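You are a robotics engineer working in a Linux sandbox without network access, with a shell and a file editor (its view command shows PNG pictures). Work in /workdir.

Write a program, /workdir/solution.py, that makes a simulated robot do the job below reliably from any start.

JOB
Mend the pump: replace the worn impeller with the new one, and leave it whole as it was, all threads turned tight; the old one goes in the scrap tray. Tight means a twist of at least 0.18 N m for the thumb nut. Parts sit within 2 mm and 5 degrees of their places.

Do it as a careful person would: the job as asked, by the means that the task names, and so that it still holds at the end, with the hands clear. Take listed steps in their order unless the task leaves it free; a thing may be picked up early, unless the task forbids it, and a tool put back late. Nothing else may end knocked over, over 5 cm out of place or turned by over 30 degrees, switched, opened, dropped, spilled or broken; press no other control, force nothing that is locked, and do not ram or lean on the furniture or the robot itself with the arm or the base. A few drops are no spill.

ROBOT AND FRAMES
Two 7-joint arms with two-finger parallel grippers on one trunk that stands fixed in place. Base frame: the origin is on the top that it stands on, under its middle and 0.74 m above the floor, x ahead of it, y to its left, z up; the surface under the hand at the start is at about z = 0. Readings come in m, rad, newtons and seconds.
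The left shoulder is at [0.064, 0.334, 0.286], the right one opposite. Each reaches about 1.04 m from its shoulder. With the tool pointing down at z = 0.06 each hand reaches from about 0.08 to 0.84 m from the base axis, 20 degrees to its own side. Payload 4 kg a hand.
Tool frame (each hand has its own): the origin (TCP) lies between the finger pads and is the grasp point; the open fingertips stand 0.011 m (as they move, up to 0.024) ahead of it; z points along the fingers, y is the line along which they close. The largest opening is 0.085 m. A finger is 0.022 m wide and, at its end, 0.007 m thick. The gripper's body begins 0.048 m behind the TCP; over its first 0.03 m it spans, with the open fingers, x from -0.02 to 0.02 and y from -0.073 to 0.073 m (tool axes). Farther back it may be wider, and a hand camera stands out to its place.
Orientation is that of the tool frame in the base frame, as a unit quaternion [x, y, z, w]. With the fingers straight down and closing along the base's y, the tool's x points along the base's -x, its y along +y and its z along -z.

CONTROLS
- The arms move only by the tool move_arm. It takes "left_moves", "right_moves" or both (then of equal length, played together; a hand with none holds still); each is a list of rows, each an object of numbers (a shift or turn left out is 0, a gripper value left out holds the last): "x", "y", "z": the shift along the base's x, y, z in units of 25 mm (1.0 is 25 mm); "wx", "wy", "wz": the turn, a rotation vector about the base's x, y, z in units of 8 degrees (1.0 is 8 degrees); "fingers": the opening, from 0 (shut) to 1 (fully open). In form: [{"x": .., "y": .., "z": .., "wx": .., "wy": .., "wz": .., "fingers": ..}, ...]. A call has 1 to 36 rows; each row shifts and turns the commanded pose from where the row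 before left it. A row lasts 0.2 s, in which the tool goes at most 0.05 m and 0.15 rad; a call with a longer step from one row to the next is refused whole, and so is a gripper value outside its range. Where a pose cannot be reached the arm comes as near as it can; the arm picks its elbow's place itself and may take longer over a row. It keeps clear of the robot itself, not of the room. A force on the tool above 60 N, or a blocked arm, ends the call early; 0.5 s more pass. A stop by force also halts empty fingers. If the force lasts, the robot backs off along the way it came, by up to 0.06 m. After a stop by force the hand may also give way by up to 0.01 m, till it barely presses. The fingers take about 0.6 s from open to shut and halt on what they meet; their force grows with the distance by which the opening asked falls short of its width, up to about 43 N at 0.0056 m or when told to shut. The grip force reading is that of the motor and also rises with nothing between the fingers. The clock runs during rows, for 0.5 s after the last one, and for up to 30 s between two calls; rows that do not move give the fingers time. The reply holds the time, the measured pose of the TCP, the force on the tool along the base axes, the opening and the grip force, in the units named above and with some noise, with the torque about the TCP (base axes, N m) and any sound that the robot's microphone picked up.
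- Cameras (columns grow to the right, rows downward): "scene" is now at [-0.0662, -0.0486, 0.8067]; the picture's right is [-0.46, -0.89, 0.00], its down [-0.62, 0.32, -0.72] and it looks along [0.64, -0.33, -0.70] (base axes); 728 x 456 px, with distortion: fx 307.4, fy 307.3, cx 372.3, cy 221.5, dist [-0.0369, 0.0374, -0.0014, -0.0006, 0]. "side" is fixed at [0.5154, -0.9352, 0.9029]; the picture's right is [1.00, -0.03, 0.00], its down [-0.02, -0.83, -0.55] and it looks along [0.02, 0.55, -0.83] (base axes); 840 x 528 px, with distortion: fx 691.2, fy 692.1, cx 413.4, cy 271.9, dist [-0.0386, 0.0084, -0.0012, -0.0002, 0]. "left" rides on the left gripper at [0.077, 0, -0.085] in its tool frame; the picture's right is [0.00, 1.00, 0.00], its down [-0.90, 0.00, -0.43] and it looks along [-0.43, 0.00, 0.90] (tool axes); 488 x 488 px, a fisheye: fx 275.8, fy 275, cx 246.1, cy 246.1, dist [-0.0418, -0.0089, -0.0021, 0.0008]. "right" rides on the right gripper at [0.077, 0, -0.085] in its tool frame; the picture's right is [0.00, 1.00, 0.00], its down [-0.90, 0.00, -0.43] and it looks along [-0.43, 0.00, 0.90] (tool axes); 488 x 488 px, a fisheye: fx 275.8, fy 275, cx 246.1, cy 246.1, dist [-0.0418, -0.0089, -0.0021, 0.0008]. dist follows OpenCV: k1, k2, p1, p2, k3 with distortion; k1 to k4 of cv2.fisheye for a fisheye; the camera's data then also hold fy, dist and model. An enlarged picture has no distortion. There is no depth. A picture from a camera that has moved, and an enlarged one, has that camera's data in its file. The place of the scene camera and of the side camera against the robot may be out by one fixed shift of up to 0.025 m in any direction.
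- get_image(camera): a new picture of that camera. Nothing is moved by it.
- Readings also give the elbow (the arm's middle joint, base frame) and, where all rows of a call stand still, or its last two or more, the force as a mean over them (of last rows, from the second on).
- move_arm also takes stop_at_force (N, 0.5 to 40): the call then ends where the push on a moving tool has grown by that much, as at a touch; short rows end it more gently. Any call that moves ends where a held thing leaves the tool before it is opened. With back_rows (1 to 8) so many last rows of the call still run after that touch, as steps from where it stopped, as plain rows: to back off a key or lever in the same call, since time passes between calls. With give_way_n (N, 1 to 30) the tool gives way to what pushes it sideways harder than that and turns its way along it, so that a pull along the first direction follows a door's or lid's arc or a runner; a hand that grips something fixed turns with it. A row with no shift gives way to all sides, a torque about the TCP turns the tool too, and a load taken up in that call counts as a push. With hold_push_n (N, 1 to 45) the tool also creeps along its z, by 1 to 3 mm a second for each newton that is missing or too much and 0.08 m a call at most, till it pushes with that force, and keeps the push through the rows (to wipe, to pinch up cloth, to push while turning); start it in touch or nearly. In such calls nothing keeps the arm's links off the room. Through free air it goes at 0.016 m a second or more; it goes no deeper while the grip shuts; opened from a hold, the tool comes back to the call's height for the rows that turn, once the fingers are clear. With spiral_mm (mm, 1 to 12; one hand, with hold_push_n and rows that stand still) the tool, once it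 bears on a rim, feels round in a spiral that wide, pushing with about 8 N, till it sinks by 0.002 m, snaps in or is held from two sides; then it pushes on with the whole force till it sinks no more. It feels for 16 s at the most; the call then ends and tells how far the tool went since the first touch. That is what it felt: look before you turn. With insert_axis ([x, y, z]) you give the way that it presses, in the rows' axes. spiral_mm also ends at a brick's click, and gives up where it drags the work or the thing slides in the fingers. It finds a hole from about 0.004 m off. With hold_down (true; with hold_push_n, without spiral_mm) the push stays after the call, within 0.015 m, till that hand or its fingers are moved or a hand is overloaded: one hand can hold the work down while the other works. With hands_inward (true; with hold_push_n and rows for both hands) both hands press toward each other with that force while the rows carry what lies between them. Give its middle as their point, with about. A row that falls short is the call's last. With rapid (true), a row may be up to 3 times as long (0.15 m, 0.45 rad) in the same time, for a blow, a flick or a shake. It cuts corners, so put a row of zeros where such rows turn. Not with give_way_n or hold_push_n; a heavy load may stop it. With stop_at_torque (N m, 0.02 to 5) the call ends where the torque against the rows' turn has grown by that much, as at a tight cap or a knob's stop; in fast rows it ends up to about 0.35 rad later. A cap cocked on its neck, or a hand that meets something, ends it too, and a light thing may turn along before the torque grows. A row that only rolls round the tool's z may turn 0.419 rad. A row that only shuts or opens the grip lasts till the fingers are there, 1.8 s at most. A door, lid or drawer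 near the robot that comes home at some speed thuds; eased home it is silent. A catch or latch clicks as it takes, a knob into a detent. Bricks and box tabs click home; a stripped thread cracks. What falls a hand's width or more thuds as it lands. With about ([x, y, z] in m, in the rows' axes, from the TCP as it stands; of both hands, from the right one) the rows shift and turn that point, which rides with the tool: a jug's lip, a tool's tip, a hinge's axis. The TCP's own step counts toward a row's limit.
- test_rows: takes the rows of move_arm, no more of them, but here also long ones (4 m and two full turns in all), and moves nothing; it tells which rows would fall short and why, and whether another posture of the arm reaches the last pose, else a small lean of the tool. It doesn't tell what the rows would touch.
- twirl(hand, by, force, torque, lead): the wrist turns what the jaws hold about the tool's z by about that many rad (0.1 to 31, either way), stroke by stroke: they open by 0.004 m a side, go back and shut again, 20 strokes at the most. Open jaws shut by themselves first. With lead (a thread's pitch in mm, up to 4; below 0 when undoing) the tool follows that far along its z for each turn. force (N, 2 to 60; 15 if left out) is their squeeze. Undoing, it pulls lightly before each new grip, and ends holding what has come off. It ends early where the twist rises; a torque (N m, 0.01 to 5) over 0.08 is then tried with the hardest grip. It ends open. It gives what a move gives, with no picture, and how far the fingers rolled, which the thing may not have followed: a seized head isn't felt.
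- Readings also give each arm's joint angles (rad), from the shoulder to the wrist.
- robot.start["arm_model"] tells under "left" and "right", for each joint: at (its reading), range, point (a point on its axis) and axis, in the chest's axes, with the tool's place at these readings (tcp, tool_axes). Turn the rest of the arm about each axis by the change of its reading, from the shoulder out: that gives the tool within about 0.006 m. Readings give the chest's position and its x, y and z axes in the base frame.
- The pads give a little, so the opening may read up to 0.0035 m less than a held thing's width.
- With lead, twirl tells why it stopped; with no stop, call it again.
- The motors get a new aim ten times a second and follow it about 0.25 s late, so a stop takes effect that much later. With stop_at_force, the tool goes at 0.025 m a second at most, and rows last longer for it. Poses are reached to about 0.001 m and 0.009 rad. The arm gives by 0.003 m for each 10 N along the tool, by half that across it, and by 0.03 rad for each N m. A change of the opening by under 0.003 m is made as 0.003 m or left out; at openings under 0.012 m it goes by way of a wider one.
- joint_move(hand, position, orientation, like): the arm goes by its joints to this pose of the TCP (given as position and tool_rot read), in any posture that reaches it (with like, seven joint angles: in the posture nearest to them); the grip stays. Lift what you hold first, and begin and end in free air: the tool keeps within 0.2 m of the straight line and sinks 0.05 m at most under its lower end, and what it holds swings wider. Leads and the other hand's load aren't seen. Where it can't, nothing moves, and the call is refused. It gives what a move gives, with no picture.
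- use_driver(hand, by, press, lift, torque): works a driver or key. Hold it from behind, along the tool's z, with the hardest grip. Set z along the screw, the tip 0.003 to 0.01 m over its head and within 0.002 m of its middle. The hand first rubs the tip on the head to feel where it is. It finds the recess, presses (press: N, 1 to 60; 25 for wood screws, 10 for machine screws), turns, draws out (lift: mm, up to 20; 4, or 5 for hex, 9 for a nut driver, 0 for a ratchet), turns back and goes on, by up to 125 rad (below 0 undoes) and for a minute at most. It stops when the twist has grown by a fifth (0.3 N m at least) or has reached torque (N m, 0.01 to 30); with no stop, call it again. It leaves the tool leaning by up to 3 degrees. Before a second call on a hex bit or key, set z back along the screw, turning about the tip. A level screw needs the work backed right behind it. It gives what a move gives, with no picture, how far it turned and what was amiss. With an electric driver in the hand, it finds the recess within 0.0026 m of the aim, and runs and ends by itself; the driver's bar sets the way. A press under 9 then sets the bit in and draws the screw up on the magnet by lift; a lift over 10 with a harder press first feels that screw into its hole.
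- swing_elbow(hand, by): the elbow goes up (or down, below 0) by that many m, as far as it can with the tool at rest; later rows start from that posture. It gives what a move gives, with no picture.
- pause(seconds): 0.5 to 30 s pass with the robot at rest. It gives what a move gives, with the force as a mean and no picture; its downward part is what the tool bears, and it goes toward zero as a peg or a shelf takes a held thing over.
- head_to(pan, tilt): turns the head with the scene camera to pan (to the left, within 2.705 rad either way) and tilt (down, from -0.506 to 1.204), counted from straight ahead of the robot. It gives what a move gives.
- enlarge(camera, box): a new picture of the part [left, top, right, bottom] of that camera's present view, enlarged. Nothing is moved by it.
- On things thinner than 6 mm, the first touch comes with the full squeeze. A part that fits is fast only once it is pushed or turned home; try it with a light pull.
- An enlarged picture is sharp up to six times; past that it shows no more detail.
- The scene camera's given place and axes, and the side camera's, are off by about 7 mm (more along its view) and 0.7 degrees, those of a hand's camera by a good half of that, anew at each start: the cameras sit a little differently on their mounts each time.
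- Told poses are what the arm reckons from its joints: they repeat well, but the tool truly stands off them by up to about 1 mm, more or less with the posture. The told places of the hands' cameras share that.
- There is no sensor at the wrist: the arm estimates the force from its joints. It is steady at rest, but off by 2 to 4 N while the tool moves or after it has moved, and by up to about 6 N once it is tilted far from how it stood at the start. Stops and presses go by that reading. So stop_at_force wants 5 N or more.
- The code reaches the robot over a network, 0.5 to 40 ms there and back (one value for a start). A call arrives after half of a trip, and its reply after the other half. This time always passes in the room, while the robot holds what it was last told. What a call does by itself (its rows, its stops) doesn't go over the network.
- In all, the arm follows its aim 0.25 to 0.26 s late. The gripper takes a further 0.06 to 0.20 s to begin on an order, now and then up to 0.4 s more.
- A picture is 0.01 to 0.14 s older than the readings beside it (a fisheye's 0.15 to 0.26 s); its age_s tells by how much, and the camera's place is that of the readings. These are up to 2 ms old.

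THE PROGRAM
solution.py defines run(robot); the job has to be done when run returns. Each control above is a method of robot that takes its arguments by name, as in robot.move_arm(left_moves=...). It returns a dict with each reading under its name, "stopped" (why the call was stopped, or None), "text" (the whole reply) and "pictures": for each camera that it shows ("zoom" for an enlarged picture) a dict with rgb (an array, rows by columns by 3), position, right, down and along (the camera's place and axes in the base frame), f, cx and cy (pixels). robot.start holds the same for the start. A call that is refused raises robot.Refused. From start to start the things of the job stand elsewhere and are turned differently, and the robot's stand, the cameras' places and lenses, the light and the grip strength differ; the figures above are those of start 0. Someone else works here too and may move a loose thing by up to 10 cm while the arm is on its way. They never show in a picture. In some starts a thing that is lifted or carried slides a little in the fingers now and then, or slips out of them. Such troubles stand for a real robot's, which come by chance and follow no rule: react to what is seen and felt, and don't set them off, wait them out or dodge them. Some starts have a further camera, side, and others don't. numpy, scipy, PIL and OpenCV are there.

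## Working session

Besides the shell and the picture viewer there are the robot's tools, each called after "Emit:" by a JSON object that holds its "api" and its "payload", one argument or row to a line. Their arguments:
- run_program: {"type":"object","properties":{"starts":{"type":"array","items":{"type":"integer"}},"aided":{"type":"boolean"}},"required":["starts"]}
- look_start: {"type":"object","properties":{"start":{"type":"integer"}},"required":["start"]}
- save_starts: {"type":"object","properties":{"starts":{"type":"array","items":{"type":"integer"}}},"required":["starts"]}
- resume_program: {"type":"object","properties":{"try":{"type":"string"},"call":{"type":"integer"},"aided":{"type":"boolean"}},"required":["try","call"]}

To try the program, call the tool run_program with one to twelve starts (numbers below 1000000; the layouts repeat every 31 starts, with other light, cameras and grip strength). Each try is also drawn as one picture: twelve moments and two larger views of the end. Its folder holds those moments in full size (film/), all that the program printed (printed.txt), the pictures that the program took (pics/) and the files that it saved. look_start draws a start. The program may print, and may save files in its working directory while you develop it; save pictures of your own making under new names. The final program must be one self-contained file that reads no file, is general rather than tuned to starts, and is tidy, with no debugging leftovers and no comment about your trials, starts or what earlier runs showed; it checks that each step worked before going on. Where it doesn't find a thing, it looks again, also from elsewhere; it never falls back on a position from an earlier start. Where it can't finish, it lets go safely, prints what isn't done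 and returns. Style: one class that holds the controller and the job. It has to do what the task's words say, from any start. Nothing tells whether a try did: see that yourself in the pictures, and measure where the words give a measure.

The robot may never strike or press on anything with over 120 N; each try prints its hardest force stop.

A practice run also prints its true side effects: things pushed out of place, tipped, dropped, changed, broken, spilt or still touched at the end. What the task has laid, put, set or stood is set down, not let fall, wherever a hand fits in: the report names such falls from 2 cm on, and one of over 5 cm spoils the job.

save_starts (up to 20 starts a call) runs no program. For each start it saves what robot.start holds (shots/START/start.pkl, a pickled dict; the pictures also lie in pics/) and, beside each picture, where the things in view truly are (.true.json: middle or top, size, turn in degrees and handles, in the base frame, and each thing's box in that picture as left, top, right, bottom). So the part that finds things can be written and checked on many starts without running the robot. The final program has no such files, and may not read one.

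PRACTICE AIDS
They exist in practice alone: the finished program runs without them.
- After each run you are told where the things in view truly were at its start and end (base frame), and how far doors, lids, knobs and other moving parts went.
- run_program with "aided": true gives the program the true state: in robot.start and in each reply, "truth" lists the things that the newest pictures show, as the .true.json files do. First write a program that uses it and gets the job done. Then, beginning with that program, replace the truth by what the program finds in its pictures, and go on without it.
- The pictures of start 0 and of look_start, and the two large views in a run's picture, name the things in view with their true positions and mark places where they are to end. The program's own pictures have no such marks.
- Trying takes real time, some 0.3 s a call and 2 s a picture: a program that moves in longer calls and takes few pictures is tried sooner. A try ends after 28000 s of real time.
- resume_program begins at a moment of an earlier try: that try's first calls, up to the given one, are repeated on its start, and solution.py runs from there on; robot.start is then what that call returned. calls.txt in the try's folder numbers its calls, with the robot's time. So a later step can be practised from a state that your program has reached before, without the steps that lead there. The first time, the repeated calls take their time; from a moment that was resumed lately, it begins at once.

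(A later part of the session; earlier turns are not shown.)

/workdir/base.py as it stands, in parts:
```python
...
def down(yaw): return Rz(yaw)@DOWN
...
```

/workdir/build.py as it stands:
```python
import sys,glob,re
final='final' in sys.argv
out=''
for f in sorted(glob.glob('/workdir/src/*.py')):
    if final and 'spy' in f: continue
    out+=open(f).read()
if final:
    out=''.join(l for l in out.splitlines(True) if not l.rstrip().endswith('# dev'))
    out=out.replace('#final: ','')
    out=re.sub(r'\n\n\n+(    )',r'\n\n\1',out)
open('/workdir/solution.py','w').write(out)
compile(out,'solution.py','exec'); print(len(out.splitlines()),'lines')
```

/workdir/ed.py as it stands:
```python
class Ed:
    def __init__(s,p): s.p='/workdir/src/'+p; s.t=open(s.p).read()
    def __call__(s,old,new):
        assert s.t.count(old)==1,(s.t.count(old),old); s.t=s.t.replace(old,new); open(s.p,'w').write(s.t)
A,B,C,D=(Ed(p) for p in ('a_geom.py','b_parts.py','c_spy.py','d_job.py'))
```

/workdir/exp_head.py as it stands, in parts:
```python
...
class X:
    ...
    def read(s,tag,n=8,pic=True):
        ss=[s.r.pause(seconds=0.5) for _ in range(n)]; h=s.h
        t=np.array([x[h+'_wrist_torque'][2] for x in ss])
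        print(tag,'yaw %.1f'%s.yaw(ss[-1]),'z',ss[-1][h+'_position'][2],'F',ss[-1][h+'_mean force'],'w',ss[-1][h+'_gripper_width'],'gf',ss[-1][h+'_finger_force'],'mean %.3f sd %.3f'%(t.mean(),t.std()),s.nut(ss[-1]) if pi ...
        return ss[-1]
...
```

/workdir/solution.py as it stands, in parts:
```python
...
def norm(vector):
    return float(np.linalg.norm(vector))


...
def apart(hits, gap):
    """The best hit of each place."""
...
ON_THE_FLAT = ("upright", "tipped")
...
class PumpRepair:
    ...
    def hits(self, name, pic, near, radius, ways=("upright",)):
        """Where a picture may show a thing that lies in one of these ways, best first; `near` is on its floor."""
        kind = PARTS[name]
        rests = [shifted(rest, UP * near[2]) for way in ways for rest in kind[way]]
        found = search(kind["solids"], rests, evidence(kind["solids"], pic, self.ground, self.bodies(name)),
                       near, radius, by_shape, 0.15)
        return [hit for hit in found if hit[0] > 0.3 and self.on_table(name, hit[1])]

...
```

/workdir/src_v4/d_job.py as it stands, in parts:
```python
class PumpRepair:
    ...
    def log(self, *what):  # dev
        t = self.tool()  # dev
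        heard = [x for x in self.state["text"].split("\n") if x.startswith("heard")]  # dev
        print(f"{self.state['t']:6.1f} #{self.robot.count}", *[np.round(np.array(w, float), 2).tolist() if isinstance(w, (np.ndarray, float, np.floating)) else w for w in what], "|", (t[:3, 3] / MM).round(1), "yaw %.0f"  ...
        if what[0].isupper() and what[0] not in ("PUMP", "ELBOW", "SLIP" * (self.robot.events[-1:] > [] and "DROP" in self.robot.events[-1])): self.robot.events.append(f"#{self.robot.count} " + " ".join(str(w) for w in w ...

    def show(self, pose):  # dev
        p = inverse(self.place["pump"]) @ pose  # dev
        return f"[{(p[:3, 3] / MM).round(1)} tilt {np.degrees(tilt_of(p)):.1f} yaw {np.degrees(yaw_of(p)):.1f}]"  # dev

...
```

```bash
cd /workdir && python3 - <<'E'
from ed import *
A('''from contextlib import suppress
from functools''','''"""Mends the pump: nuts and housing off, worn impeller into the tray, new one on, housing and nuts back, nuts tight.

Each thing is a model made of convex solids. It is found by sliding renderings over a picture of the hand's camera and
measured by fitting its edges to an enlarged one, just before it is gripped and again after it is set down.
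"""
from contextlib import suppress
from functools''')
D('''            for score, pose in apart(self.hits(name, pic, spot, 0.3, ON_THE_FLAT), 0.04)[:3]:
                self.log("find", name, score, self.show(pose))  # dev''','''            for _, pose in apart(self.hits(name, pic, spot, 0.3, ON_THE_FLAT), 0.04)[:3]:
                self.log("find", name, _, self.show(pose))  # dev''')
D('''        except (RuntimeError, LookupError, self.robot.Refused) as trouble:''','''        except (RuntimeError, LookupError, ValueError, self.robot.Refused) as trouble:''')
D('''        with suppress(RuntimeError, InterruptedError, LookupError, self.robot.Refused):''','''        with suppress(RuntimeError, InterruptedError, LookupError, ValueError, self.robot.Refused):''')
E
python3 build.py final && awk 'length>120' solution.py | wc -l; sed -n 1,22p solution.py; sed -n '675,725p' solution.py; tail -50 solution.py; grep -n -B1 -A1 '^$' solution.py | awk -F'[-:]' 'BEGIN{p=0}{ }' ; python3 - <<'E'
import re
s=open('/workdir/solution.py').read()
print([s[:m.start()].count('\n') for m in re.finditer(r'\n\n\n\n',s)], [s[:m.start()].count('\n') for m in re.finditer(r'\n\n\n ',s)])
E
```

```text
1570 lines
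0
"""Mends the pump: nuts and housing off, worn impeller into the tray, new one on, housing and nuts back, nuts tight.

Each thing is a model made of convex solids. It is found by sliding renderings over a picture of the hand's camera and
measured by fitting its edges to an enlarged one, just before it is gripped and again after it is set down.
"""
from contextlib import suppress
from functools import lru_cache
from itertools import product

import cv2
import numpy as np
from scipy.spatial import ConvexHull
from scipy.spatial.transform import Rotation

MM = 0.001
CELL = 4 * MM
UP = np.array([0.0, 0.0, 1.0])
DOWN = np.diag([-1.0, 1.0, -1.0])


# ---------------------------------------------------------------- frames


def squared(name, pose):
    """How a thing at this pose in the tool frame sits once the pads have squared it up between them."""
    middle, axis = middle_of(name, pose), pose[:3, 2]
    return frame(middle * [1, 0, 1], swing(axis, unit(axis * [1, 0, 1]))) @ shifted(pose, -middle)


def settled(name, pose, floor):
    """The pose in which a thing comes to rest that is let go like this, just above a floor."""
    if tilt_of(pose) < 0.8:
        return frame(np.r_[middle_of(name, pose)[:2], floor], swing(pose[:3, 2], UP) @ pose[:3, :3])
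    return shifted(pose, UP * (floor - lowest(PARTS[name]["solids"], pose)))


class PumpRepair:
    """Replaces the pump's impeller with one hand, going by that hand's camera and by touch.

    A hitch raises RuntimeError, a thing that has left the fingers InterruptedError, and one that is lost LookupError.
    """

    FOUND, SURE = 0.45, 0.72  # how well a model has to fit a picture to count, and to need no second guess

    def __init__(self, robot):
        self.robot, self.state = robot, robot.start
        self.hand = self.aim = self.yaw = None
        self.shoulder = self.wrist = self.upper_arm = self.forearm = self.winding = None
        self.lens = self.camera = self.ground = None
        self.mount, self.light = np.eye(4), np.ones(3)
        self.cells = self.free = self.foreign = None
        self.place, self.missed = {}, []
        self.held = self.in_hand = self.hold_width = self.hold_lean = None

    # ------------------------------------------------------------ the arm

    def choose_hand(self, hand):
        self.hand = hand
        self.aim = self.tool()
        model = self.robot.start["arm_model"][hand]
        joints = np.array(model["point"])
        self.shoulder = joints[1] + self.state["chest position"]
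        self.upper_arm, self.forearm = norm(joints[3] - joints[1]), norm(joints[5] - joints[3])
        self.wrist = -UP * norm(joints[5] - model["tcp"])
        self.winding = -np.sign(np.dot(model["tool_axes"][2], model["axis"][6]))
        self.lens = picture(self.robot.start["pictures"][hand])
        self.camera = inverse(self.tool(self.robot.start)) @ self.lens["told"]

    def reading(self, name):
        return np.array(self.state[f"{self.hand}_{name}"])

    def opening(self):
        return float(self.reading("gripper_width"))
            try:
                if isinstance(trouble, InterruptedError):
                    self.recover(name)
                elif trouble:
                    self.put_aside()
                return step(name)
            except InterruptedError as slip:
                trouble = slip
            except RuntimeError as hitch:
                trouble = hitch
        raise RuntimeError(trouble)

    def put_aside(self):
        """Lifts the hand and sets down what it still holds."""
        self.rise(0.03)
        if self.held:
            self.sight_held()
            self.park()

    def withdraw(self):
        """Lets go of everything and takes the hand clear."""
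        with suppress(RuntimeError, InterruptedError, LookupError, ValueError, self.robot.Refused):
            self.put_aside()
        with suppress(InterruptedError, self.robot.Refused):
            if self.held:
                self.touch_down(self.aim, self.aim[2, 3] - self.place["pump"][2, 3])
                self.let_go()
        with suppress(self.robot.Refused):
            self.rise(0.07)

    def work(self):
        steps = [*(("take off", self.remove_nut, nut) for nut in NUTS),
                 ("take off", self.remove_housing, "housing"),
                 ("scrap", self.scrap, "worn impeller"),
                 ("fit", self.fit_impeller, "new impeller"),
                 ("put back", self.fit_housing, "housing"),
                 *(("screw on", self.fit_nut, nut) for nut in NUTS),
                 *(("tighten", self.tighten, nut) for nut in NUTS)]
        try:
            self.survey()
            while steps:
                self.persist(*steps[0][1:])
                del steps[0]
        except (RuntimeError, LookupError, ValueError, self.robot.Refused) as trouble:
            print(f"Stopped: {trouble}. Not done: " + ", ".join(f"{verb} the {name}" for verb, _, name in steps))
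        self.withdraw()


def run(robot):
    PumpRepair(robot).work()
[] []
```

Emit:
{"api": "run_program", "payload": {
  "starts": [101,202,303,404,505,606,707,808,909,1010,1111,1212],
  "aided": false
}}

```text
start 101: the program ran to its end; ended at 827 s after 612 calls; force stops 0; side effects: none; picture: runs/035_start101/film.png
truly, at the start (base frame, m): pump gasket middle [0.558, -0.418, 0.074], turned -45.0 degrees; pump housing middle [0.569, -0.406, 0.107], turned -45.0 degrees; new impeller middle [0.536, -0.585, 0.013], turned -92.0 degrees; thumb nut middle [0.513, -0.392, 0.116], turned -45.0 degrees; thumb nut middle [0.584, -0.462, 0.116], turned -45.0 degrees; scrap tray top [0.74, -0.573, 0.004], turned -21.0 degrees
truly, at the end (base frame, m): pump gasket middle [0.558, -0.418, 0.074], turned -45.0 degrees; pump housing middle [0.569, -0.407, 0.107], turned -45.0 degrees; new impeller middle [0.558, -0.418, 0.093], turned -62.0 degrees; thumb nut middle [0.513, -0.392, 0.116], turned -96.0 degrees; thumb nut middle [0.584, -0.462, 0.116], turned 95.0 degrees; worn impeller middle [0.716, -0.571, 0.017], turned -35.0 degrees; scrap tray top [0.74, -0.573, 0.004], turned -21.0 degrees; scrap tray middle [0.74, -0.573, 0.013], turned -21.0 degrees; pump leaflet middle [0.767, -0.252, 0.133], turned -61.0 degrees

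start 202: the program ran to its end; ended at 850 s after 610 calls; force stops 0; side effects: none; picture: runs/035_start202/film.png
truly, at the start (base frame, m): pump gasket middle [0.523, -0.453, 0.074], turned -45.0 degrees; pump housing middle [0.534, -0.442, 0.107], turned -45.0 degrees; new impeller middle [0.559, -0.35, 0.013], turned 58.0 degrees; thumb nut middle [0.478, -0.427, 0.116], turned -45.0 degrees; thumb nut middle [0.549, -0.498, 0.116], turned -45.0 degrees; scrap tray top [0.705, -0.565, 0.004], turned -33.0 degrees; pump leaflet middle [0.672, -0.199, 0.133], turned -58.0 degrees
truly, at the end (base frame, m): pump gasket middle [0.523, -0.453, 0.074], turned -45.0 degrees; pump housing middle [0.534, -0.442, 0.107], turned -45.0 degrees; new impeller middle [0.523, -0.453, 0.093], turned 89.0 degrees; thumb nut middle [0.478, -0.427, 0.116], turned -96.0 degrees; thumb nut middle [0.549, -0.498, 0.116], turned 80.0 degrees; worn impeller middle [0.683, -0.56, 0.017], turned -46.0 degrees; scrap tray top [0.705, -0.565, 0.004], turned -33.0 degrees; scrap tray middle [0.705, -0.565, 0.013], turned -33.0 degrees; pump leaflet middle [0.672, -0.199, 0.133], turned -58.0 degrees

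start 303: the program ran to its end; ended at 840 s after 609 calls; force stops 0; side effects: none; picture: runs/035_start303/film.png
truly, at the start (base frame, m): pump gasket middle [0.593, -0.453, 0.074], turned -45.0 degrees; pump housing middle [0.605, -0.442, 0.107], turned -45.0 degrees; new impeller middle [0.551, -0.313, 0.013], turned -167.0 degrees; thumb nut middle [0.549, -0.427, 0.116], turned -45.0 degrees; thumb nut middle [0.619, -0.498, 0.116], turned -45.0 degrees; scrap tray top [0.623, -0.621, 0.004], turned -147.0 degrees
truly, at the end (base frame, m): pump gasket middle [0.593, -0.453, 0.074], turned -45.0 degrees; pump housing middle [0.605, -0.442, 0.107], turned -45.0 degrees; new impeller middle [0.593, -0.453, 0.093], turned -167.0 degrees; thumb nut middle [0.549, -0.427, 0.116], turned -94.0 degrees; thumb nut middle [0.619, -0.498, 0.116], turned 82.0 degrees; worn impeller middle [0.603, -0.623, 0.017], turned -45.0 degrees; scrap tray top [0.623, -0.621, 0.004], turned -147.0 degrees; scrap tray middle [0.623, -0.621, 0.013], turned -147.0 degrees; pump leaflet middle [0.839, -0.361, 0.133], turned -37.0 degrees

start 404: the program ran to its end; ended at 850 s after 600 calls; force stops 0; side effects: none; picture: runs/035_start404/film.png
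truly, at the start (base frame, m): pump gasket middle [0.523, -0.453, 0.074], turned -45.0 degrees; pump housing middle [0.534, -0.442, 0.107], turned -45.0 degrees; new impeller middle [0.363, -0.352, 0.013], turned -104.0 degrees; thumb nut middle [0.478, -0.427, 0.116], turned -45.0 degrees; thumb nut middle [0.549, -0.498, 0.116], turned -45.0 degrees; scrap tray top [0.656, -0.584, 0.004], turned -77.0 degrees; scrap tray middle [0.656, -0.584, 0.013], turned -77.0 degrees; pump leaflet middle [0.641, -0.218, 0.133], turned -49.0 degrees
truly, at the end (base frame, m): pump gasket middle [0.523, -0.453, 0.074], turned -45.0 degrees; pump housing middle [0.535, -0.441, 0.107], turned -45.0 degrees; new impeller middle [0.523, -0.453, 0.093], turned -103.0 degrees; thumb nut middle [0.478, -0.427, 0.116], turned -95.0 degrees; thumb nut middle [0.549, -0.498, 0.116], turned -92.0 degrees; worn impeller middle [0.642, -0.562, 0.017], turned -45.0 degrees; scrap tray top [0.656, -0.584, 0.004], turned -77.0 degrees; scrap tray middle [0.656, -0.584, 0.013], turned -77.0 degrees; pump leaflet middle [0.641, -0.218, 0.133], turned -49.0 degrees

start 505: the program ran to its end; ended at 880 s after 606 calls; force stops 0; side effects: none; picture: runs/035_start505/film.png
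truly, at the start (base frame, m): pump gasket middle [0.523, -0.453, 0.074], turned -45.0 degrees; pump housing middle [0.534, -0.442, 0.107], turned -45.0 degrees; new impeller middle [0.426, -0.345, 0.013], turned 101.0 degrees; thumb nut middle [0.478, -0.427, 0.116], turned -45.0 degrees; thumb nut middle [0.549, -0.498, 0.116], turned -45.0 degrees; scrap tray top [0.693, -0.58, 0.004], turned -62.0 degrees; pump leaflet middle [0.751, -0.244, 0.133], turned -50.0 degrees
truly, at the end (base frame, m): pump gasket middle [0.522, -0.454, 0.074], turned -45.0 degrees; pump housing middle [0.534, -0.442, 0.107], turned -45.0 degrees; new impeller middle [0.523, -0.453, 0.093], turned 101.0 degrees; thumb nut middle [0.478, -0.427, 0.116], turned -92.0 degrees; thumb nut middle [0.549, -0.498, 0.116], turned -91.0 degrees; worn impeller middle [0.677, -0.567, 0.017], turned -46.0 degrees; scrap tray top [0.693, -0.58, 0.004], turned -62.0 degrees; scrap tray middle [0.693, -0.58, 0.013], turned -62.0 degrees; pump leaflet middle [0.751, -0.244, 0.133], turned -50.0 degrees

start 606: the program ran to its end; ended at 884 s after 623 calls; force stops 0; side effects: none; picture: runs/035_start606/film.png
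truly, at the start (base frame, m): pump gasket middle [0.558, -0.418, 0.074], turned -45.0 degrees; pump housing middle [0.569, -0.406, 0.107], turned -45.0 degrees; new impeller middle [0.416, -0.405, 0.013], turned 67.0 degrees; thumb nut middle [0.513, -0.392, 0.116], turned -45.0 degrees; thumb nut middle [0.584, -0.462, 0.116], turned -45.0 degrees; scrap tray top [0.729, -0.574, 0.004], turned -60.0 degrees
truly, at the end (base frame, m): pump gasket middle [0.558, -0.418, 0.074], turned -45.0 degrees; pump housing middle [0.569, -0.407, 0.107], turned -45.0 degrees; new impeller middle [0.558, -0.418, 0.093], turned 73.0 degrees; thumb nut middle [0.513, -0.392, 0.116], turned -91.0 degrees; thumb nut middle [0.584, -0.462, 0.116], turned 119.0 degrees; worn impeller middle [0.712, -0.558, 0.017], turned -45.0 degrees; scrap tray top [0.729, -0.574, 0.004], turned -60.0 degrees; scrap tray middle [0.729, -0.574, 0.013], turned -60.0 degrees; pump leaflet middle [0.714, -0.197, 0.133], turned -45.0 degrees

start 707: the program ran to its end; ended at 840 s after 603 calls; force stops 0; side effects: none; picture: runs/035_start707/film.png
truly, at the start (base frame, m): pump gasket middle [0.523, -0.453, 0.074], turned -45.0 degrees; pump housing middle [0.534, -0.442, 0.107], turned -45.0 degrees; new impeller middle [0.369, -0.437, 0.013], turned -100.0 degrees; thumb nut middle [0.478, -0.427, 0.116], turned -45.0 degrees; thumb nut middle [0.549, -0.498, 0.116], turned -45.0 degrees; scrap tray top [0.706, -0.612, 0.004], turned -42.0 degrees; pump leaflet middle [0.661, -0.208, 0.133], turned -53.0 degrees
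truly, at the end (base frame, m): pump gasket middle [0.523, -0.453, 0.074], turned -45.0 degrees; pump housing middle [0.534, -0.442, 0.107], turned -45.0 degrees; new impeller middle [0.523, -0.453, 0.093], turned -101.0 degrees; thumb nut middle [0.478, -0.427, 0.116], turned -90.0 degrees; thumb nut middle [0.549, -0.498, 0.116], turned 74.0 degrees; worn impeller middle [0.685, -0.605, 0.017], turned -45.0 degrees; scrap tray top [0.706, -0.612, 0.004], turned -42.0 degrees; scrap tray middle [0.706, -0.612, 0.013], turned -42.0 degrees; pump leaflet middle [0.661, -0.208, 0.133], turned -53.0 degrees

start 808: the program ran to its end; ended at 846 s after 607 calls; force stops 0; side effects: none; picture: runs/035_start808/film.png
truly, at the start (base frame, m): pump gasket middle [0.524, 0.523, 0.074], turned 45.0 degrees; pump housing middle [0.512, 0.534, 0.107], turned 45.0 degrees; new impeller middle [0.412, 0.385, 0.013], turned -32.0 degrees; thumb nut middle [0.498, 0.478, 0.116], turned 45.0 degrees; thumb nut middle [0.568, 0.549, 0.116], turned 45.0 degrees; scrap tray top [0.652, 0.659, 0.004], turned 37.0 degrees; pump leaflet middle [0.288, 0.644, 0.133], turned 49.0 degrees
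truly, at the end (base frame, m): pump gasket middle [0.524, 0.522, 0.074], turned 45.0 degrees; pump housing middle [0.513, 0.534, 0.107], turned 45.0 degrees; new impeller middle [0.524, 0.523, 0.093], turned -32.0 degrees; thumb nut middle [0.498, 0.478, 0.116], turned 59.0 degrees; thumb nut middle [0.568, 0.549, 0.116], turned 18.0 degrees; worn impeller middle [0.628, 0.659, 0.017], turned 44.0 degrees; scrap tray top [0.652, 0.659, 0.004], turned 37.0 degrees; scrap tray middle [0.652, 0.659, 0.013], turned 37.0 degrees; pump leaflet middle [0.288, 0.644, 0.133], turned 49.0 degrees

start 909: the program ran to its end; ended at 842 s after 601 calls; force stops 0; side effects: none; picture: runs/035_start909/film.png
truly, at the start (base frame, m): pump gasket middle [0.558, -0.489, 0.074], turned -45.0 degrees; pump housing middle [0.569, -0.477, 0.107], turned -45.0 degrees; new impeller middle [0.316, -0.423, 0.013], turned -43.0 degrees; thumb nut middle [0.513, -0.462, 0.116], turned -45.0 degrees; thumb nut middle [0.584, -0.533, 0.116], turned -45.0 degrees; scrap tray top [0.651, -0.652, 0.004], turned -70.0 degrees; pump leaflet middle [0.713, -0.247, 0.133], turned -44.0 degrees
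truly, at the end (base frame, m): pump gasket middle [0.557, -0.489, 0.074], turned -45.0 degrees; pump housing middle [0.569, -0.478, 0.107], turned -45.0 degrees; new impeller middle [0.558, -0.489, 0.093], turned -43.0 degrees; thumb nut middle [0.513, -0.462, 0.116], turned -93.0 degrees; thumb nut middle [0.584, -0.533, 0.116], turned -91.0 degrees; worn impeller middle [0.64, -0.63, 0.017], turned -46.0 degrees; scrap tray top [0.652, -0.652, 0.004], turned -70.0 degrees; scrap tray middle [0.652, -0.652, 0.013], turned -70.0 degrees; pump leaflet middle [0.713, -0.247, 0.133], turned -44.0 degrees

start 1010: the program ran to its end; ended at 838 s after 628 calls; force stops 0; side effects: none; picture: runs/035_start1010/film.png
truly, at the start (base frame, m): pump gasket middle [0.558, -0.489, 0.074], turned -45.0 degrees; pump housing middle [0.569, -0.477, 0.107], turned -45.0 degrees; new impeller middle [0.623, -0.388, 0.013], turned 108.0 degrees; thumb nut middle [0.513, -0.462, 0.116], turned -45.0 degrees; thumb nut middle [0.584, -0.533, 0.116], turned -45.0 degrees; scrap tray top [0.755, -0.511, 0.004], turned -40.0 degrees
truly, at the end (base frame, m): pump gasket middle [0.558, -0.489, 0.074], turned -45.0 degrees; pump housing middle [0.569, -0.477, 0.107], turned -45.0 degrees; new impeller middle [0.558, -0.489, 0.093], turned 106.0 degrees; thumb nut middle [0.513, -0.462, 0.116], turned 72.0 degrees; thumb nut middle [0.584, -0.533, 0.116], turned 72.0 degrees; worn impeller middle [0.731, -0.502, 0.017], turned -46.0 degrees; scrap tray top [0.755, -0.511, 0.004], turned -40.0 degrees; scrap tray middle [0.755, -0.511, 0.013], turned -40.0 degrees; pump leaflet middle [0.798, -0.291, 0.133], turned -41.0 degrees

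start 1111: the program ran to its end; ended at 836 s after 606 calls; force stops 0; side effects: none; picture: runs/035_start1111/film.png
truly, at the start (base frame, m): pump gasket middle [0.593, -0.453, 0.074], turned -45.0 degrees; pump housing middle [0.605, -0.442, 0.107], turned -45.0 degrees; new impeller middle [0.416, -0.371, 0.013], turned 134.0 degrees; thumb nut middle [0.549, -0.427, 0.116], turned -45.0 degrees; thumb nut middle [0.619, -0.498, 0.116], turned -45.0 degrees; scrap tray top [0.768, -0.555, 0.004], turned -76.0 degrees
truly, at the end (base frame, m): pump gasket middle [0.593, -0.453, 0.074], turned -45.0 degrees; pump housing middle [0.605, -0.442, 0.107], turned -45.0 degrees; new impeller middle [0.593, -0.453, 0.093], turned 134.0 degrees; thumb nut middle [0.549, -0.427, 0.116], turned -93.0 degrees; thumb nut middle [0.619, -0.498, 0.116], turned 77.0 degrees; worn impeller middle [0.756, -0.535, 0.017], turned -47.0 degrees; scrap tray top [0.768, -0.555, 0.004], turned -76.0 degrees; scrap tray middle [0.768, -0.555, 0.013], turned -76.0 degrees; pump leaflet middle [0.884, -0.349, 0.133], turned -41.0 degrees

start 1212: the program ran to its end; ended at 845 s after 615 calls; force stops 0; side effects: none; picture: runs/035_start1212/film.png
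truly, at the start (base frame, m): pump gasket middle [0.523, -0.453, 0.074], turned -45.0 degrees; pump housing middle [0.534, -0.442, 0.107], turned -45.0 degrees; new impeller middle [0.398, -0.325, 0.013], turned -112.0 degrees; thumb nut middle [0.478, -0.427, 0.116], turned -45.0 degrees; thumb nut middle [0.549, -0.498, 0.116], turned -45.0 degrees; scrap tray top [0.63, -0.612, 0.004], turned -55.0 degrees; pump leaflet middle [0.656, -0.201, 0.133], turned -33.0 degrees
truly, at the end (base frame, m): pump gasket middle [0.523, -0.453, 0.074], turned -45.0 degrees; pump housing middle [0.534, -0.442, 0.107], turned -45.0 degrees; new impeller middle [0.523, -0.453, 0.093], turned -112.0 degrees; thumb nut middle [0.478, -0.427, 0.116], turned 76.0 degrees; thumb nut middle [0.549, -0.498, 0.116], turned 79.0 degrees; worn impeller middle [0.611, -0.594, 0.017], turned -46.0 degrees; scrap tray top [0.631, -0.612, 0.004], turned -55.0 degrees; scrap tray middle [0.631, -0.612, 0.013], turned -55.0 degrees; pump leaflet middle [0.656, -0.201, 0.133], turned -33.0 degrees
```

```bash
cd /workdir && cp solution.py final_solution.py && md5sum solution.py && for s in 101 202 303 404 505 606 707 808 909 1010 1111 1212; do echo "$s: calls $(wc -l < runs/035_start$s/calls.txt) get_image $(grep -c get_image runs/035_start$s/calls.txt) enlarge $(grep -c enlarge runs/035_start$s/calls.txt) printed: $(cat runs/035_start$s/printed.txt | wc -c)"; done
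cat > probe.py <<'E'
import numpy as np


def run(robot):
    s = robot.pause(seconds=0.5)
    hand = "left" if s["left_position"][1] > 0.4 and s["left_position"][2] < 0.3 else "right"
    move = lambda rows: robot.move_arm(**{hand + "_moves": rows})
    along = np.array([-0.07071, -0.07071] if hand == "left" else [-0.07071, 0.07071])
    for nut in ("second", "first"):
        move([{"z": -0.11 / 0.025 / 20}] * 20)
        base = robot.pause(seconds=1)[hand + "_wrist_torque"][2]
        move([{"fingers": 0}])
        seen, turned = [], 0
        for _ in range(60):
            s = robot.pause(seconds=0.5)
            seen.append(round(s[hand + "_wrist_torque"][2] - base, 2))
            if seen[-1] > 0.25:
                break
            move([{"wz": -0.06}])
            turned += 1
        print(nut, "width", s[hand + "_gripper_width"], "z", s[hand + "_position"][2], "turned", round(turned * 0.48, 1), seen)
        move([{"wz": 0.06 * turned / 4}] * 4)
        move([{"fingers": 0.036 / 0.085}])
        move([{"z": 0.11 / 0.025 / 10}] * 10)
        if nut == "second":
            move([{"x": along[0] / 0.025 / 8, "y": along[1] / 0.025 / 8}] * 8)
E
cp probe.py solution.py
```

```text
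7fc6626a701b3d97ec1b616ca2bfc79c  solution.py
101: calls 612 get_image 9 enlarge 41 printed: 0
202: calls 610 get_image 9 enlarge 39 printed: 0
303: calls 609 get_image 9 enlarge 39 printed: 0
404: calls 600 get_image 9 enlarge 39 printed: 0
505: calls 606 get_image 11 enlarge 39 printed: 0
606: calls 623 get_image 9 enlarge 39 printed: 0
707: calls 603 get_image 9 enlarge 39 printed: 0
808: calls 607 get_image 9 enlarge 39 printed: 0
909: calls 601 get_image 9 enlarge 39 printed: 0
1010: calls 628 get_image 9 enlarge 41 printed: 0
1111: calls 606 get_image 9 enlarge 39 printed: 0
1212: calls 615 get_image 9 enlarge 39 printed: 0
```

Emit:
{"api": "resume_program", "payload": {
  "try": "035_start101",
  "call": 612
}}

```text
start 101: the program ran to its end; ended at 1060 s after 254 calls; force stops 0; side effects: none; picture: runs/036_start101/film.png
truly, at the start (base frame, m): pump gasket middle [0.558, -0.418, 0.074], turned -45.0 degrees; pump housing middle [0.569, -0.406, 0.107], turned -45.0 degrees; new impeller middle [0.536, -0.585, 0.013], turned -92.0 degrees; thumb nut middle [0.513, -0.392, 0.116], turned -45.0 degrees; thumb nut middle [0.584, -0.462, 0.116], turned -45.0 degrees; scrap tray top [0.74, -0.573, 0.004], turned -21.0 degrees
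truly, at the end (base frame, m): pump gasket middle [0.558, -0.418, 0.074], turned -45.0 degrees; pump housing middle [0.569, -0.407, 0.107], turned -45.0 degrees; new impeller middle [0.558, -0.418, 0.093], turned -62.0 degrees; thumb nut middle [0.513, -0.392, 0.116], turned -96.0 degrees; thumb nut middle [0.584, -0.462, 0.116], turned 95.0 degrees; worn impeller middle [0.716, -0.571, 0.017], turned -35.0 degrees; scrap tray top [0.74, -0.573, 0.004], turned -21.0 degrees; pump leaflet middle [0.767, -0.252, 0.133], turned -61.0 degrees; scrap tray middle [0.74, -0.573, 0.013], turned -21.0 degrees
second width 0.0 z 0.1646 turned 28.8 [0.0, 0.01, 0.01, 0.03, 0.04, 0.02, 0.01, 0.0, 0.02, 0.02, 0.01, 0.02, 0.01, 0.0, 0.03, 0.03, 0.02, -0.01, -0.01, 0.01, -0.01, -0.04, -0.01, -0.01, -0.04, -0.04, -0.04, -0.03, 0.0, 0.01, 0.03, 0.04, 0.04, 0.05, 0.05, 0.01, 0.05, 0.03, 0.03, 0.03, 0.01, 0.01, 0.06, 0.07, 0.07, 0.05, 0.05, 0.06, 0.04, 0.03, 0.07, 0.07, 0.06, 0.06, 0.09, 0.12, 0.09, 0.11, 0.13, 0.14]
first width 0.0 z 0.1647 turned 28.8 [0.0, 0.03, 0.0, 0.0, -0.03, -0.04, -0.04, -0.04, -0.04, -0.04, -0.05, -0.05, -0.02, -0.02, -0.05, -0.04, -0.04, -0.03, -0.06, -0.03, -0.07, -0.09, -0.06, -0.06, -0.06, -0.02, 0.0, 0.01, -0.02, -0.03, -0.03, -0.03, -0.03, -0.05, -0.07, -0.02, -0.05, -0.06, -0.05, -0.05, -0.06, -0.08, -0.07, -0.07, -0.11, -0.09, -0.07, -0.1, -0.11, -0.15, -0.15, -0.16, -0.14, -0.11, -0.12, -0.12, -0.12, -0.1, -0.1, -0.1]
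```

Emit:
{"api": "resume_program", "payload": {
  "try": "035_start808",
  "call": 607
}}

```text
start 808: the program ran to its end; ended at 1080 s after 254 calls; force stops 0; side effects: none; picture: runs/037_start808/film.png
truly, at the start (base frame, m): pump gasket middle [0.524, 0.523, 0.074], turned 45.0 degrees; pump housing middle [0.512, 0.534, 0.107], turned 45.0 degrees; new impeller middle [0.412, 0.385, 0.013], turned -32.0 degrees; thumb nut middle [0.498, 0.478, 0.116], turned 45.0 degrees; thumb nut middle [0.568, 0.549, 0.116], turned 45.0 degrees; scrap tray top [0.652, 0.659, 0.004], turned 37.0 degrees; pump leaflet middle [0.288, 0.644, 0.133], turned 49.0 degrees
truly, at the end (base frame, m): pump gasket middle [0.524, 0.522, 0.074], turned 45.0 degrees; pump housing middle [0.513, 0.534, 0.107], turned 45.0 degrees; new impeller middle [0.524, 0.523, 0.093], turned -32.0 degrees; thumb nut middle [0.498, 0.478, 0.116], turned 59.0 degrees; thumb nut middle [0.568, 0.549, 0.116], turned 18.0 degrees; worn impeller middle [0.628, 0.659, 0.017], turned 44.0 degrees; scrap tray top [0.652, 0.659, 0.004], turned 37.0 degrees; pump leaflet middle [0.288, 0.644, 0.133], turned 49.0 degrees; scrap tray middle [0.652, 0.659, 0.013], turned 37.0 degrees
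second width 0.0 z 0.1638 turned 28.8 [0.01, 0.0, -0.01, -0.02, -0.04, -0.04, -0.03, -0.02, -0.05, -0.06, -0.07, -0.05, -0.03, -0.04, -0.03, 0.02, 0.05, 0.07, 0.04, 0.03, 0.03, -0.05, -0.04, -0.08, -0.08, -0.11, -0.09, -0.1, -0.11, -0.12, -0.1, -0.07, -0.08, -0.08, -0.1, -0.15, -0.14, -0.13, -0.14, -0.16, -0.16, -0.17, -0.16, -0.17, -0.2, -0.18, -0.18, -0.19, -0.18, -0.18, -0.14, -0.17, -0.2, -0.2, -0.16, -0.17, -0.14, -0.14, -0.16, -0.1]
first width 0.0 z 0.1636 turned 28.8 [-0.01, -0.04, -0.05, -0.01, -0.03, -0.04, -0.04, -0.06, -0.04, -0.01, -0.06, -0.1, -0.05, -0.02, -0.04, -0.05, -0.02, 0.0, -0.02, -0.03, -0.02, -0.03, -0.03, -0.02, 0.01, -0.01, -0.02, 0.0, 0.0, -0.01, -0.04, -0.05, -0.06, -0.06, -0.07, -0.07, -0.04, -0.09, -0.1, -0.09, -0.16, -0.19, -0.19, -0.18, -0.19, -0.2, -0.17, -0.18, -0.15, -0.17, -0.13, -0.14, -0.15, -0.13, -0.17, -0.2, -0.19, -0.17, -0.17, -0.18]
```

```bash
cd /workdir && md5sum solution.py probe.py final_solution.py && grep "followed" runs/034_start3/log.txt | cut -c1-120
cat > probe.py <<'E'
import numpy as np


def run(robot):
    s = robot.pause(seconds=0.5)
    hand = "left" if s["left_position"][1] > 0.4 and s["left_position"][2] < 0.3 else "right"
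    move = lambda rows: robot.move_arm(**{hand + "_moves": rows})
    torque = lambda: robot.pause(seconds=2)[hand + "_wrist_torque"][2]
    along = np.array([-0.07071, -0.07071] if hand == "left" else [-0.07071, 0.07071])
    for nut in ("second", "first"):
        move([{"z": -0.14 / 0.025 / 28}] * 28)
        seen = []
        for _ in range(10):
            s = move([{"fingers": 0}])
            move([{"wz": -3 / 8 / 3}] * 3)
            held = torque()
            move([{"fingers": 0.036 / 0.085}])
            seen.append((round(s[hand + "_gripper_width"] * 1000, 1), round(held - torque(), 2)))
            if seen[-1][1] > 0.25:
                break
        print(nut, "z", s[hand + "_position"][2], "(width, torque held):", seen)
        move([{"z": 0.14 / 0.025 / 10}] * 10)
        if nut == "second":
            move([{"x": along[0] / 0.025 / 8, "y": along[1] / 0.025 / 8}] * 8)
E
cp probe.py solution.py
```

```text
8eae4776e7db1cc01c36a3f6ec5b890a  solution.py
8eae4776e7db1cc01c36a3f6ec5b890a  probe.py
7fc6626a701b3d97ec1b616ca2bfc79c  final_solution.py
 834.5 #601 followed 11.02 | [ 477.6 -428.6  133.9] yaw -161 F [ 1.2  1.8 -0.6] w 36.5 j7 0.579 el [ 0.25 -0.38  0.66] 
 851.8 #618 followed 12.39 | [ 547.9 -498.9  134.2] yaw 179 F [ 0.5  0.4 -0.6] w 36.5 j7 0.424 el [ 0.31 -0.4   0.62] 
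```

```bash
cd /workdir && python3 - <<'E'
s=open('probe.py').read()
a=s.index('        seen = []'); b=s.index('        print(')
s=s[:a]+'''        seen = []
        move([{"wz": 12 / 8 / 3}] * 3)
        for by in (2, 4, 6, 8, 11, 14, 18, 22):
            s = move([{"fingers": 0}])
            move([{"wz": -by / 8 / 8}] * 8)
            held = torque()
            move([{"fingers": 0.036 / 0.085}])
            seen.append((by, round(s[hand + "_gripper_width"] * 1000, 1), round(held - torque(), 2)))
            move([{"wz": by / 8 / 4}] * 4)
            if seen[-1][2] > 0.25:
                break
        move([{"wz": -12 / 8 / 3}] * 3)
'''+s[b:].replace("(width, torque held)","(degrees, width, torque held)")
open('probe.py','w').write(s)
E
cp probe.py solution.py; cat solution.py
```

```text
import numpy as np


def run(robot):
    s = robot.pause(seconds=0.5)
    hand = "left" if s["left_position"][1] > 0.4 and s["left_position"][2] < 0.3 else "right"
    move = lambda rows: robot.move_arm(**{hand + "_moves": rows})
    torque = lambda: robot.pause(seconds=2)[hand + "_wrist_torque"][2]
    along = np.array([-0.07071, -0.07071] if hand == "left" else [-0.07071, 0.07071])
    for nut in ("second", "first"):
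        move([{"z": -0.14 / 0.025 / 28}] * 28)
        seen = []
        move([{"wz": 12 / 8 / 3}] * 3)
        for by in (2, 4, 6, 8, 11, 14, 18, 22):
            s = move([{"fingers": 0}])
            move([{"wz": -by / 8 / 8}] * 8)
            held = torque()
            move([{"fingers": 0.036 / 0.085}])
            seen.append((by, round(s[hand + "_gripper_width"] * 1000, 1), round(held - torque(), 2)))
            move([{"wz": by / 8 / 4}] * 4)
            if seen[-1][2] > 0.25:
                break
        move([{"wz": -12 / 8 / 3}] * 3)
        print(nut, "z", s[hand + "_position"][2], "(degrees, width, torque held):", seen)
        move([{"z": 0.14 / 0.025 / 10}] * 10)
        if nut == "second":
            move([{"x": along[0] / 0.025 / 8, "y": along[1] / 0.025 / 8}] * 8)
```

Emit:
{"api": "resume_program", "payload": {
  "try": "035_start101",
  "call": 612
}}

```text
start 101: the program ran to its end; ended at 935 s after 58 calls; force stops 0; side effects: none; picture: runs/038_start101/film.png
truly, at the start (base frame, m): pump gasket middle [0.558, -0.418, 0.074], turned -45.0 degrees; pump housing middle [0.569, -0.406, 0.107], turned -45.0 degrees; new impeller middle [0.536, -0.585, 0.013], turned -92.0 degrees; thumb nut middle [0.513, -0.392, 0.116], turned -45.0 degrees; thumb nut middle [0.584, -0.462, 0.116], turned -45.0 degrees; scrap tray top [0.74, -0.573, 0.004], turned -21.0 degrees
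truly, at the end (base frame, m): pump gasket middle [0.558, -0.418, 0.074], turned -45.0 degrees; pump housing middle [0.569, -0.407, 0.107], turned -45.0 degrees; new impeller middle [0.558, -0.418, 0.093], turned -62.0 degrees; thumb nut middle [0.513, -0.392, 0.116], turned -96.0 degrees; thumb nut middle [0.584, -0.462, 0.116], turned 92.0 degrees; worn impeller middle [0.716, -0.571, 0.017], turned -35.0 degrees; scrap tray top [0.74, -0.573, 0.004], turned -21.0 degrees; pump leaflet middle [0.767, -0.252, 0.133], turned -61.0 degrees; scrap tray middle [0.74, -0.573, 0.013], turned -21.0 degrees
second z 0.1343 (degrees, width, torque held): [(2, 25.2, 0.14), (4, 25.2, -0.05), (6, 25.2, -0.16), (8, 25.2, 0.26)]
first z 0.1343 (degrees, width, torque held): [(2, 25.7, -0.32), (4, 25.7, -0.23), (6, 25.7, -0.04), (8, 25.7, 0.33)]
```

Emit:
{"api": "resume_program", "payload": {
  "try": "035_start808",
  "call": 607
}}

```text
start 808: the program ran to its end; ended at 925 s after 40 calls; force stops 0; side effects: none; picture: runs/039_start808/film.png
truly, at the start (base frame, m): pump gasket middle [0.524, 0.523, 0.074], turned 45.0 degrees; pump housing middle [0.512, 0.534, 0.107], turned 45.0 degrees; new impeller middle [0.412, 0.385, 0.013], turned -32.0 degrees; thumb nut middle [0.498, 0.478, 0.116], turned 45.0 degrees; thumb nut middle [0.568, 0.549, 0.116], turned 45.0 degrees; scrap tray top [0.652, 0.659, 0.004], turned 37.0 degrees; pump leaflet middle [0.288, 0.644, 0.133], turned 49.0 degrees
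truly, at the end (base frame, m): pump gasket middle [0.524, 0.522, 0.074], turned 45.0 degrees; pump housing middle [0.513, 0.534, 0.107], turned 45.0 degrees; thumb nut middle [0.498, 0.478, 0.116], turned 59.0 degrees; thumb nut middle [0.568, 0.549, 0.116], turned 16.0 degrees; worn impeller middle [0.628, 0.659, 0.017], turned 44.0 degrees; scrap tray top [0.652, 0.659, 0.004], turned 37.0 degrees; pump leaflet middle [0.288, 0.644, 0.133], turned 49.0 degrees; scrap tray middle [0.652, 0.659, 0.013], turned 37.0 degrees
second z 0.1334 (degrees, width, torque held): [(2, 25.2, -0.07), (4, 25.2, 0.09), (6, 25.6, 0.14), (8, 25.6, 0.47)]
first z 0.1338 (degrees, width, torque held): [(2, 25.6, 0.3)]
```

```bash
cd /workdir && cat > probe.py <<'E'
import numpy as np


def run(robot):
    s = robot.pause(seconds=0.5)
    hand = "left" if s["left_position"][1] > 0.4 and s["left_position"][2] < 0.3 else "right"
    move = lambda rows: robot.move_arm(**{hand + "_moves": rows})
    along = np.array([-0.07071, -0.07071] if hand == "left" else [-0.07071, 0.07071])

    def gauges():
        s = robot.pause(seconds=2)
        return np.array([s[hand + "_wrist_torque"][2], s[hand + "_joint angles"][6] / 0.03])

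    def angle():
        s = robot.get_image(camera=hand)
        at = np.array(robot.pause(seconds=0.5)[hand + "_position"][:2])
        nuts = [t for t in s["truth"] if "nut" in str(t.get("name"))]
        t = min(nuts, key=lambda t: np.linalg.norm(np.array(t["middle"][:2]) - at))
        return [v for k, v in t.items() if "turn" in k][0]

    def load(by):
        move([{"fingers": 0}])
        move([{"wz": -by / 8 / 8}] * 8)
        held = gauges()
        move([{"fingers": 0.036 / 0.085}])
        step = held - gauges()
        move([{"wz": by / 8 / 4}] * 4)
        return step.round(2).tolist()

    print("free air", [load(by) for by in (4, 8, 12, 16)])
    for nut in ("second", "first"):
        move([{"z": -0.14 / 0.025 / 28}] * 28)
        move([{"wz": 12 / 8 / 3}] * 3)
        print(nut, "starts at", angle(), "; (roll, [torque by reading, by give], true angle):",
              [(by, load(by), angle()) for by in (2, 4, 5, 6, 7, 8, 10, 12, 15)])
        move([{"wz": -12 / 8 / 3}] * 3)
        move([{"z": 0.14 / 0.025 / 10}] * 10)
        if nut == "second":
            move([{"x": along[0] / 0.025 / 8, "y": along[1] / 0.025 / 8}] * 8)
E
cp probe.py solution.py; python3 -c "
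import json,glob
f=glob.glob('/workdir/shots/*/pics/*.true.json')[0]; print(json.dumps(json.load(open(f)))[:700])"
```

```text
{"time_s": 0.0, "things": [{"name": "pump gasket", "centre": [0.523, -0.453, 0.074], "size": [0.06, 0.06, 0.003], "yaw": -45.0, "tilt": 0, "foot_top_z": [0.072, 0.075], "box": [407, 300, 447, 316]}, {"name": "pump housing", "centre": [0.534, -0.442, 0.107], "size": [0.115, 0.09, 0.064], "yaw": -45.0, "tilt": 0, "foot_top_z": [0.075, 0.139], "box": [407, 263, 470, 332]}, {"name": "new impeller", "centre": [0.398, -0.325, 0.013], "size": [0.04, 0.04, 0.025], "yaw": -112.0, "tilt": 0, "foot_top_z": [0.0, 0.025], "box": [395, 239, 417, 260]}, {"name": "thumb nut", "centre": [0.478, -0.427, 0.116], "size": [0.026, 0.026, 0.014], "yaw": -45.0, "tilt": 0, "foot_top_z": [0.109, 0.123], "box": [404, 
```

```bash
cd /workdir && python3 - <<'E'
s=open('probe.py').read()
s=s.replace('''nuts = [t for t in s["truth"] if''','''truth = s["truth"]["things"] if isinstance(s["truth"], dict) else s["truth"]
        nuts = [t for t in truth if''').replace('t["middle"]','t["centre"]').replace('return [v for k, v in t.items() if "turn" in k][0]','return t["yaw"]')
open('probe.py','w').write(s)
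E
cp probe.py solution.py
```

```text
(no output)
```

Emit:
{"api": "resume_program", "payload": {
  "try": "035_start101",
  "call": 612,
  "aided": true
}}

```text
start 101: the program ran to its end; ended at 1103 s after 182 calls; force stops 0; side effects: none; picture: runs/040_start101/film.png
truly, at the start (base frame, m): pump gasket middle [0.558, -0.418, 0.074], turned -45.0 degrees; pump housing middle [0.569, -0.406, 0.107], turned -45.0 degrees; new impeller middle [0.536, -0.585, 0.013], turned -92.0 degrees; thumb nut middle [0.513, -0.392, 0.116], turned -45.0 degrees; thumb nut middle [0.584, -0.462, 0.116], turned -45.0 degrees; scrap tray top [0.74, -0.573, 0.004], turned -21.0 degrees
truly, at the end (base frame, m): pump gasket middle [0.558, -0.418, 0.074], turned -45.0 degrees; pump housing middle [0.569, -0.407, 0.107], turned -45.0 degrees; new impeller middle [0.558, -0.418, 0.093], turned -62.0 degrees; thumb nut middle [0.513, -0.392, 0.116], turned -97.0 degrees; thumb nut middle [0.584, -0.462, 0.116], turned 89.0 degrees; worn impeller middle [0.716, -0.571, 0.017], turned -35.0 degrees; scrap tray top [0.74, -0.573, 0.004], turned -21.0 degrees; pump leaflet middle [0.767, -0.252, 0.133], turned -61.0 degrees; scrap tray middle [0.74, -0.573, 0.013], turned -21.0 degrees
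free air [[0.01, 0.0], [0.0, 0.0], [0.0, 0.3], [-0.01, 0.0]]
second starts at 95.0 ; (roll, [torque by reading, by give], true angle): [(2, [0.36, 0.1], 95.0), (4, [-0.01, 0.23], 94.0), (5, [0.26, 0.23], 93.0), (6, [-0.05, 0.43], 92.0), (7, [0.46, 0.23], 92.0), (8, [0.12, 0.0], 91.0), (10, [0.05, 0.23], 90.0), (12, [0.03, 0.3], 89.0), (15, [0.21, 0.23], 89.0)]
first starts at -96.0 ; (roll, [torque by reading, by give], true angle): [(2, [-0.14, 0.0], -96.0), (4, [-0.39, -0.23], -95.0), (5, [-0.36, 0.23], -95.0), (6, [-0.19, 0.0], -95.0), (7, [-0.06, 0.23], -96.0), (8, [-0.08, -0.03], -96.0), (10, [0.37, 0.0], -96.0), (12, [0.28, 0.47], -97.0), (15, [-0.04, 0.17], -97.0)]
```

Emit:
{"api": "resume_program", "payload": {
  "try": "035_start808",
  "call": 607,
  "aided": true
}}

```text
start 808: the program ran to its end; ended at 1126 s after 182 calls; force stops 0; side effects: none; picture: runs/041_start808/film.png
truly, at the start (base frame, m): pump gasket middle [0.524, 0.523, 0.074], turned 45.0 degrees; pump housing middle [0.512, 0.534, 0.107], turned 45.0 degrees; new impeller middle [0.412, 0.385, 0.013], turned -32.0 degrees; thumb nut middle [0.498, 0.478, 0.116], turned 45.0 degrees; thumb nut middle [0.568, 0.549, 0.116], turned 45.0 degrees; scrap tray top [0.652, 0.659, 0.004], turned 37.0 degrees; pump leaflet middle [0.288, 0.644, 0.133], turned 49.0 degrees
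truly, at the end (base frame, m): pump gasket middle [0.524, 0.522, 0.074], turned 45.0 degrees; pump housing middle [0.513, 0.534, 0.107], turned 45.0 degrees; new impeller middle [0.524, 0.523, 0.093], turned -32.0 degrees; thumb nut middle [0.498, 0.478, 0.116], turned 53.0 degrees; thumb nut middle [0.568, 0.549, 0.116], turned 13.0 degrees; worn impeller middle [0.628, 0.659, 0.017], turned 44.0 degrees; scrap tray top [0.652, 0.659, 0.004], turned 37.0 degrees; pump leaflet middle [0.288, 0.644, 0.133], turned 49.0 degrees; scrap tray middle [0.652, 0.659, 0.013], turned 37.0 degrees
free air [[-0.01, 0.0], [-0.01, 0.0], [0.0, 0.0], [0.02, 0.0]]
second starts at 18.0 ; (roll, [torque by reading, by give], true angle): [(2, [0.04, -0.23], 18.0), (4, [0.03, 0.0], 17.0), (5, [0.28, -0.2], 17.0), (6, [0.13, 0.0], 17.0), (7, [0.21, 0.0], 16.0), (8, [0.34, -0.23], 15.0), (10, [0.08, 0.0], 15.0), (12, [0.16, -0.23], 14.0), (15, [0.45, 0.0], 13.0)]
first starts at 59.0 ; (roll, [torque by reading, by give], true angle): [(2, [0.3, -0.17], 59.0), (4, [0.12, 0.0], 58.0), (5, [0.22, -0.3], 57.0), (6, [0.1, -0.1], 57.0), (7, [0.25, -0.23], 56.0), (8, [0.25, -0.17], 55.0), (10, [0.16, -0.37], 54.0), (12, [0.1, 0.0], 54.0), (15, [0.29, -0.3], 53.0)]
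```

```bash
cd /workdir && cat > probe.py <<'E'
import numpy as np


def run(robot):
    s = robot.pause(seconds=0.5)
    hand = "left" if s["left_position"][1] > 0.4 and s["left_position"][2] < 0.3 else "right"
    move = lambda rows, **k: robot.move_arm(**{hand + "_moves": rows}, **k)
    along = np.array([-0.07071, -0.07071] if hand == "left" else [-0.07071, 0.07071])
    OPEN, SHUT = [{"fingers": 0.036 / 0.085}], [{"fingers": 0}]

    def angle():
        s = robot.get_image(camera=hand)
        at = np.array(robot.pause(seconds=0.5)[hand + "_position"][:2])
        truth = s["truth"]["things"] if isinstance(s["truth"], dict) else s["truth"]
        nuts = [t for t in truth if "nut" in str(t.get("name"))]
        return min(nuts, key=lambda t: np.linalg.norm(np.array(t["centre"][:2]) - at))["yaw"]

    print("free air stops:", [bool(move([{"wz": way / 8}] * 30, stop_at_torque=0.18)["stopped"]) for way in (-1, 1)])
    for nut in ("second", "first"):
        move([{"z": -0.14 / 0.025 / 28}] * 28)
        end = angle()
        short = lambda: round((angle() - end + 180) % 360 - 180)
        move(SHUT)
        move([{"wz": 3 / 8}] * 30)
        move(OPEN)
        seen = [("loosened", short())]
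        for torque in (0.12, 0.18, 0.25, 0.32, 0.4):
            for _ in range(4):
                move(SHUT)
                robot.pause(seconds=2)
                stopped = move([{"wz": -1 / 8}] * 30, stop_at_torque=torque)["stopped"]
                move(OPEN)
                seen.append((torque, "stop" if stopped else "ran", short()))
                if stopped or seen[-1][2] < 5:
                    break
        print(nut, "degrees short of where the program left it:", seen)
        move([{"z": 0.14 / 0.025 / 10}] * 10)
        if nut == "second":
            move([{"x": along[0] / 0.025 / 8, "y": along[1] / 0.025 / 8}] * 8)
E
cp probe.py solution.py
```

```text
(no output)
```

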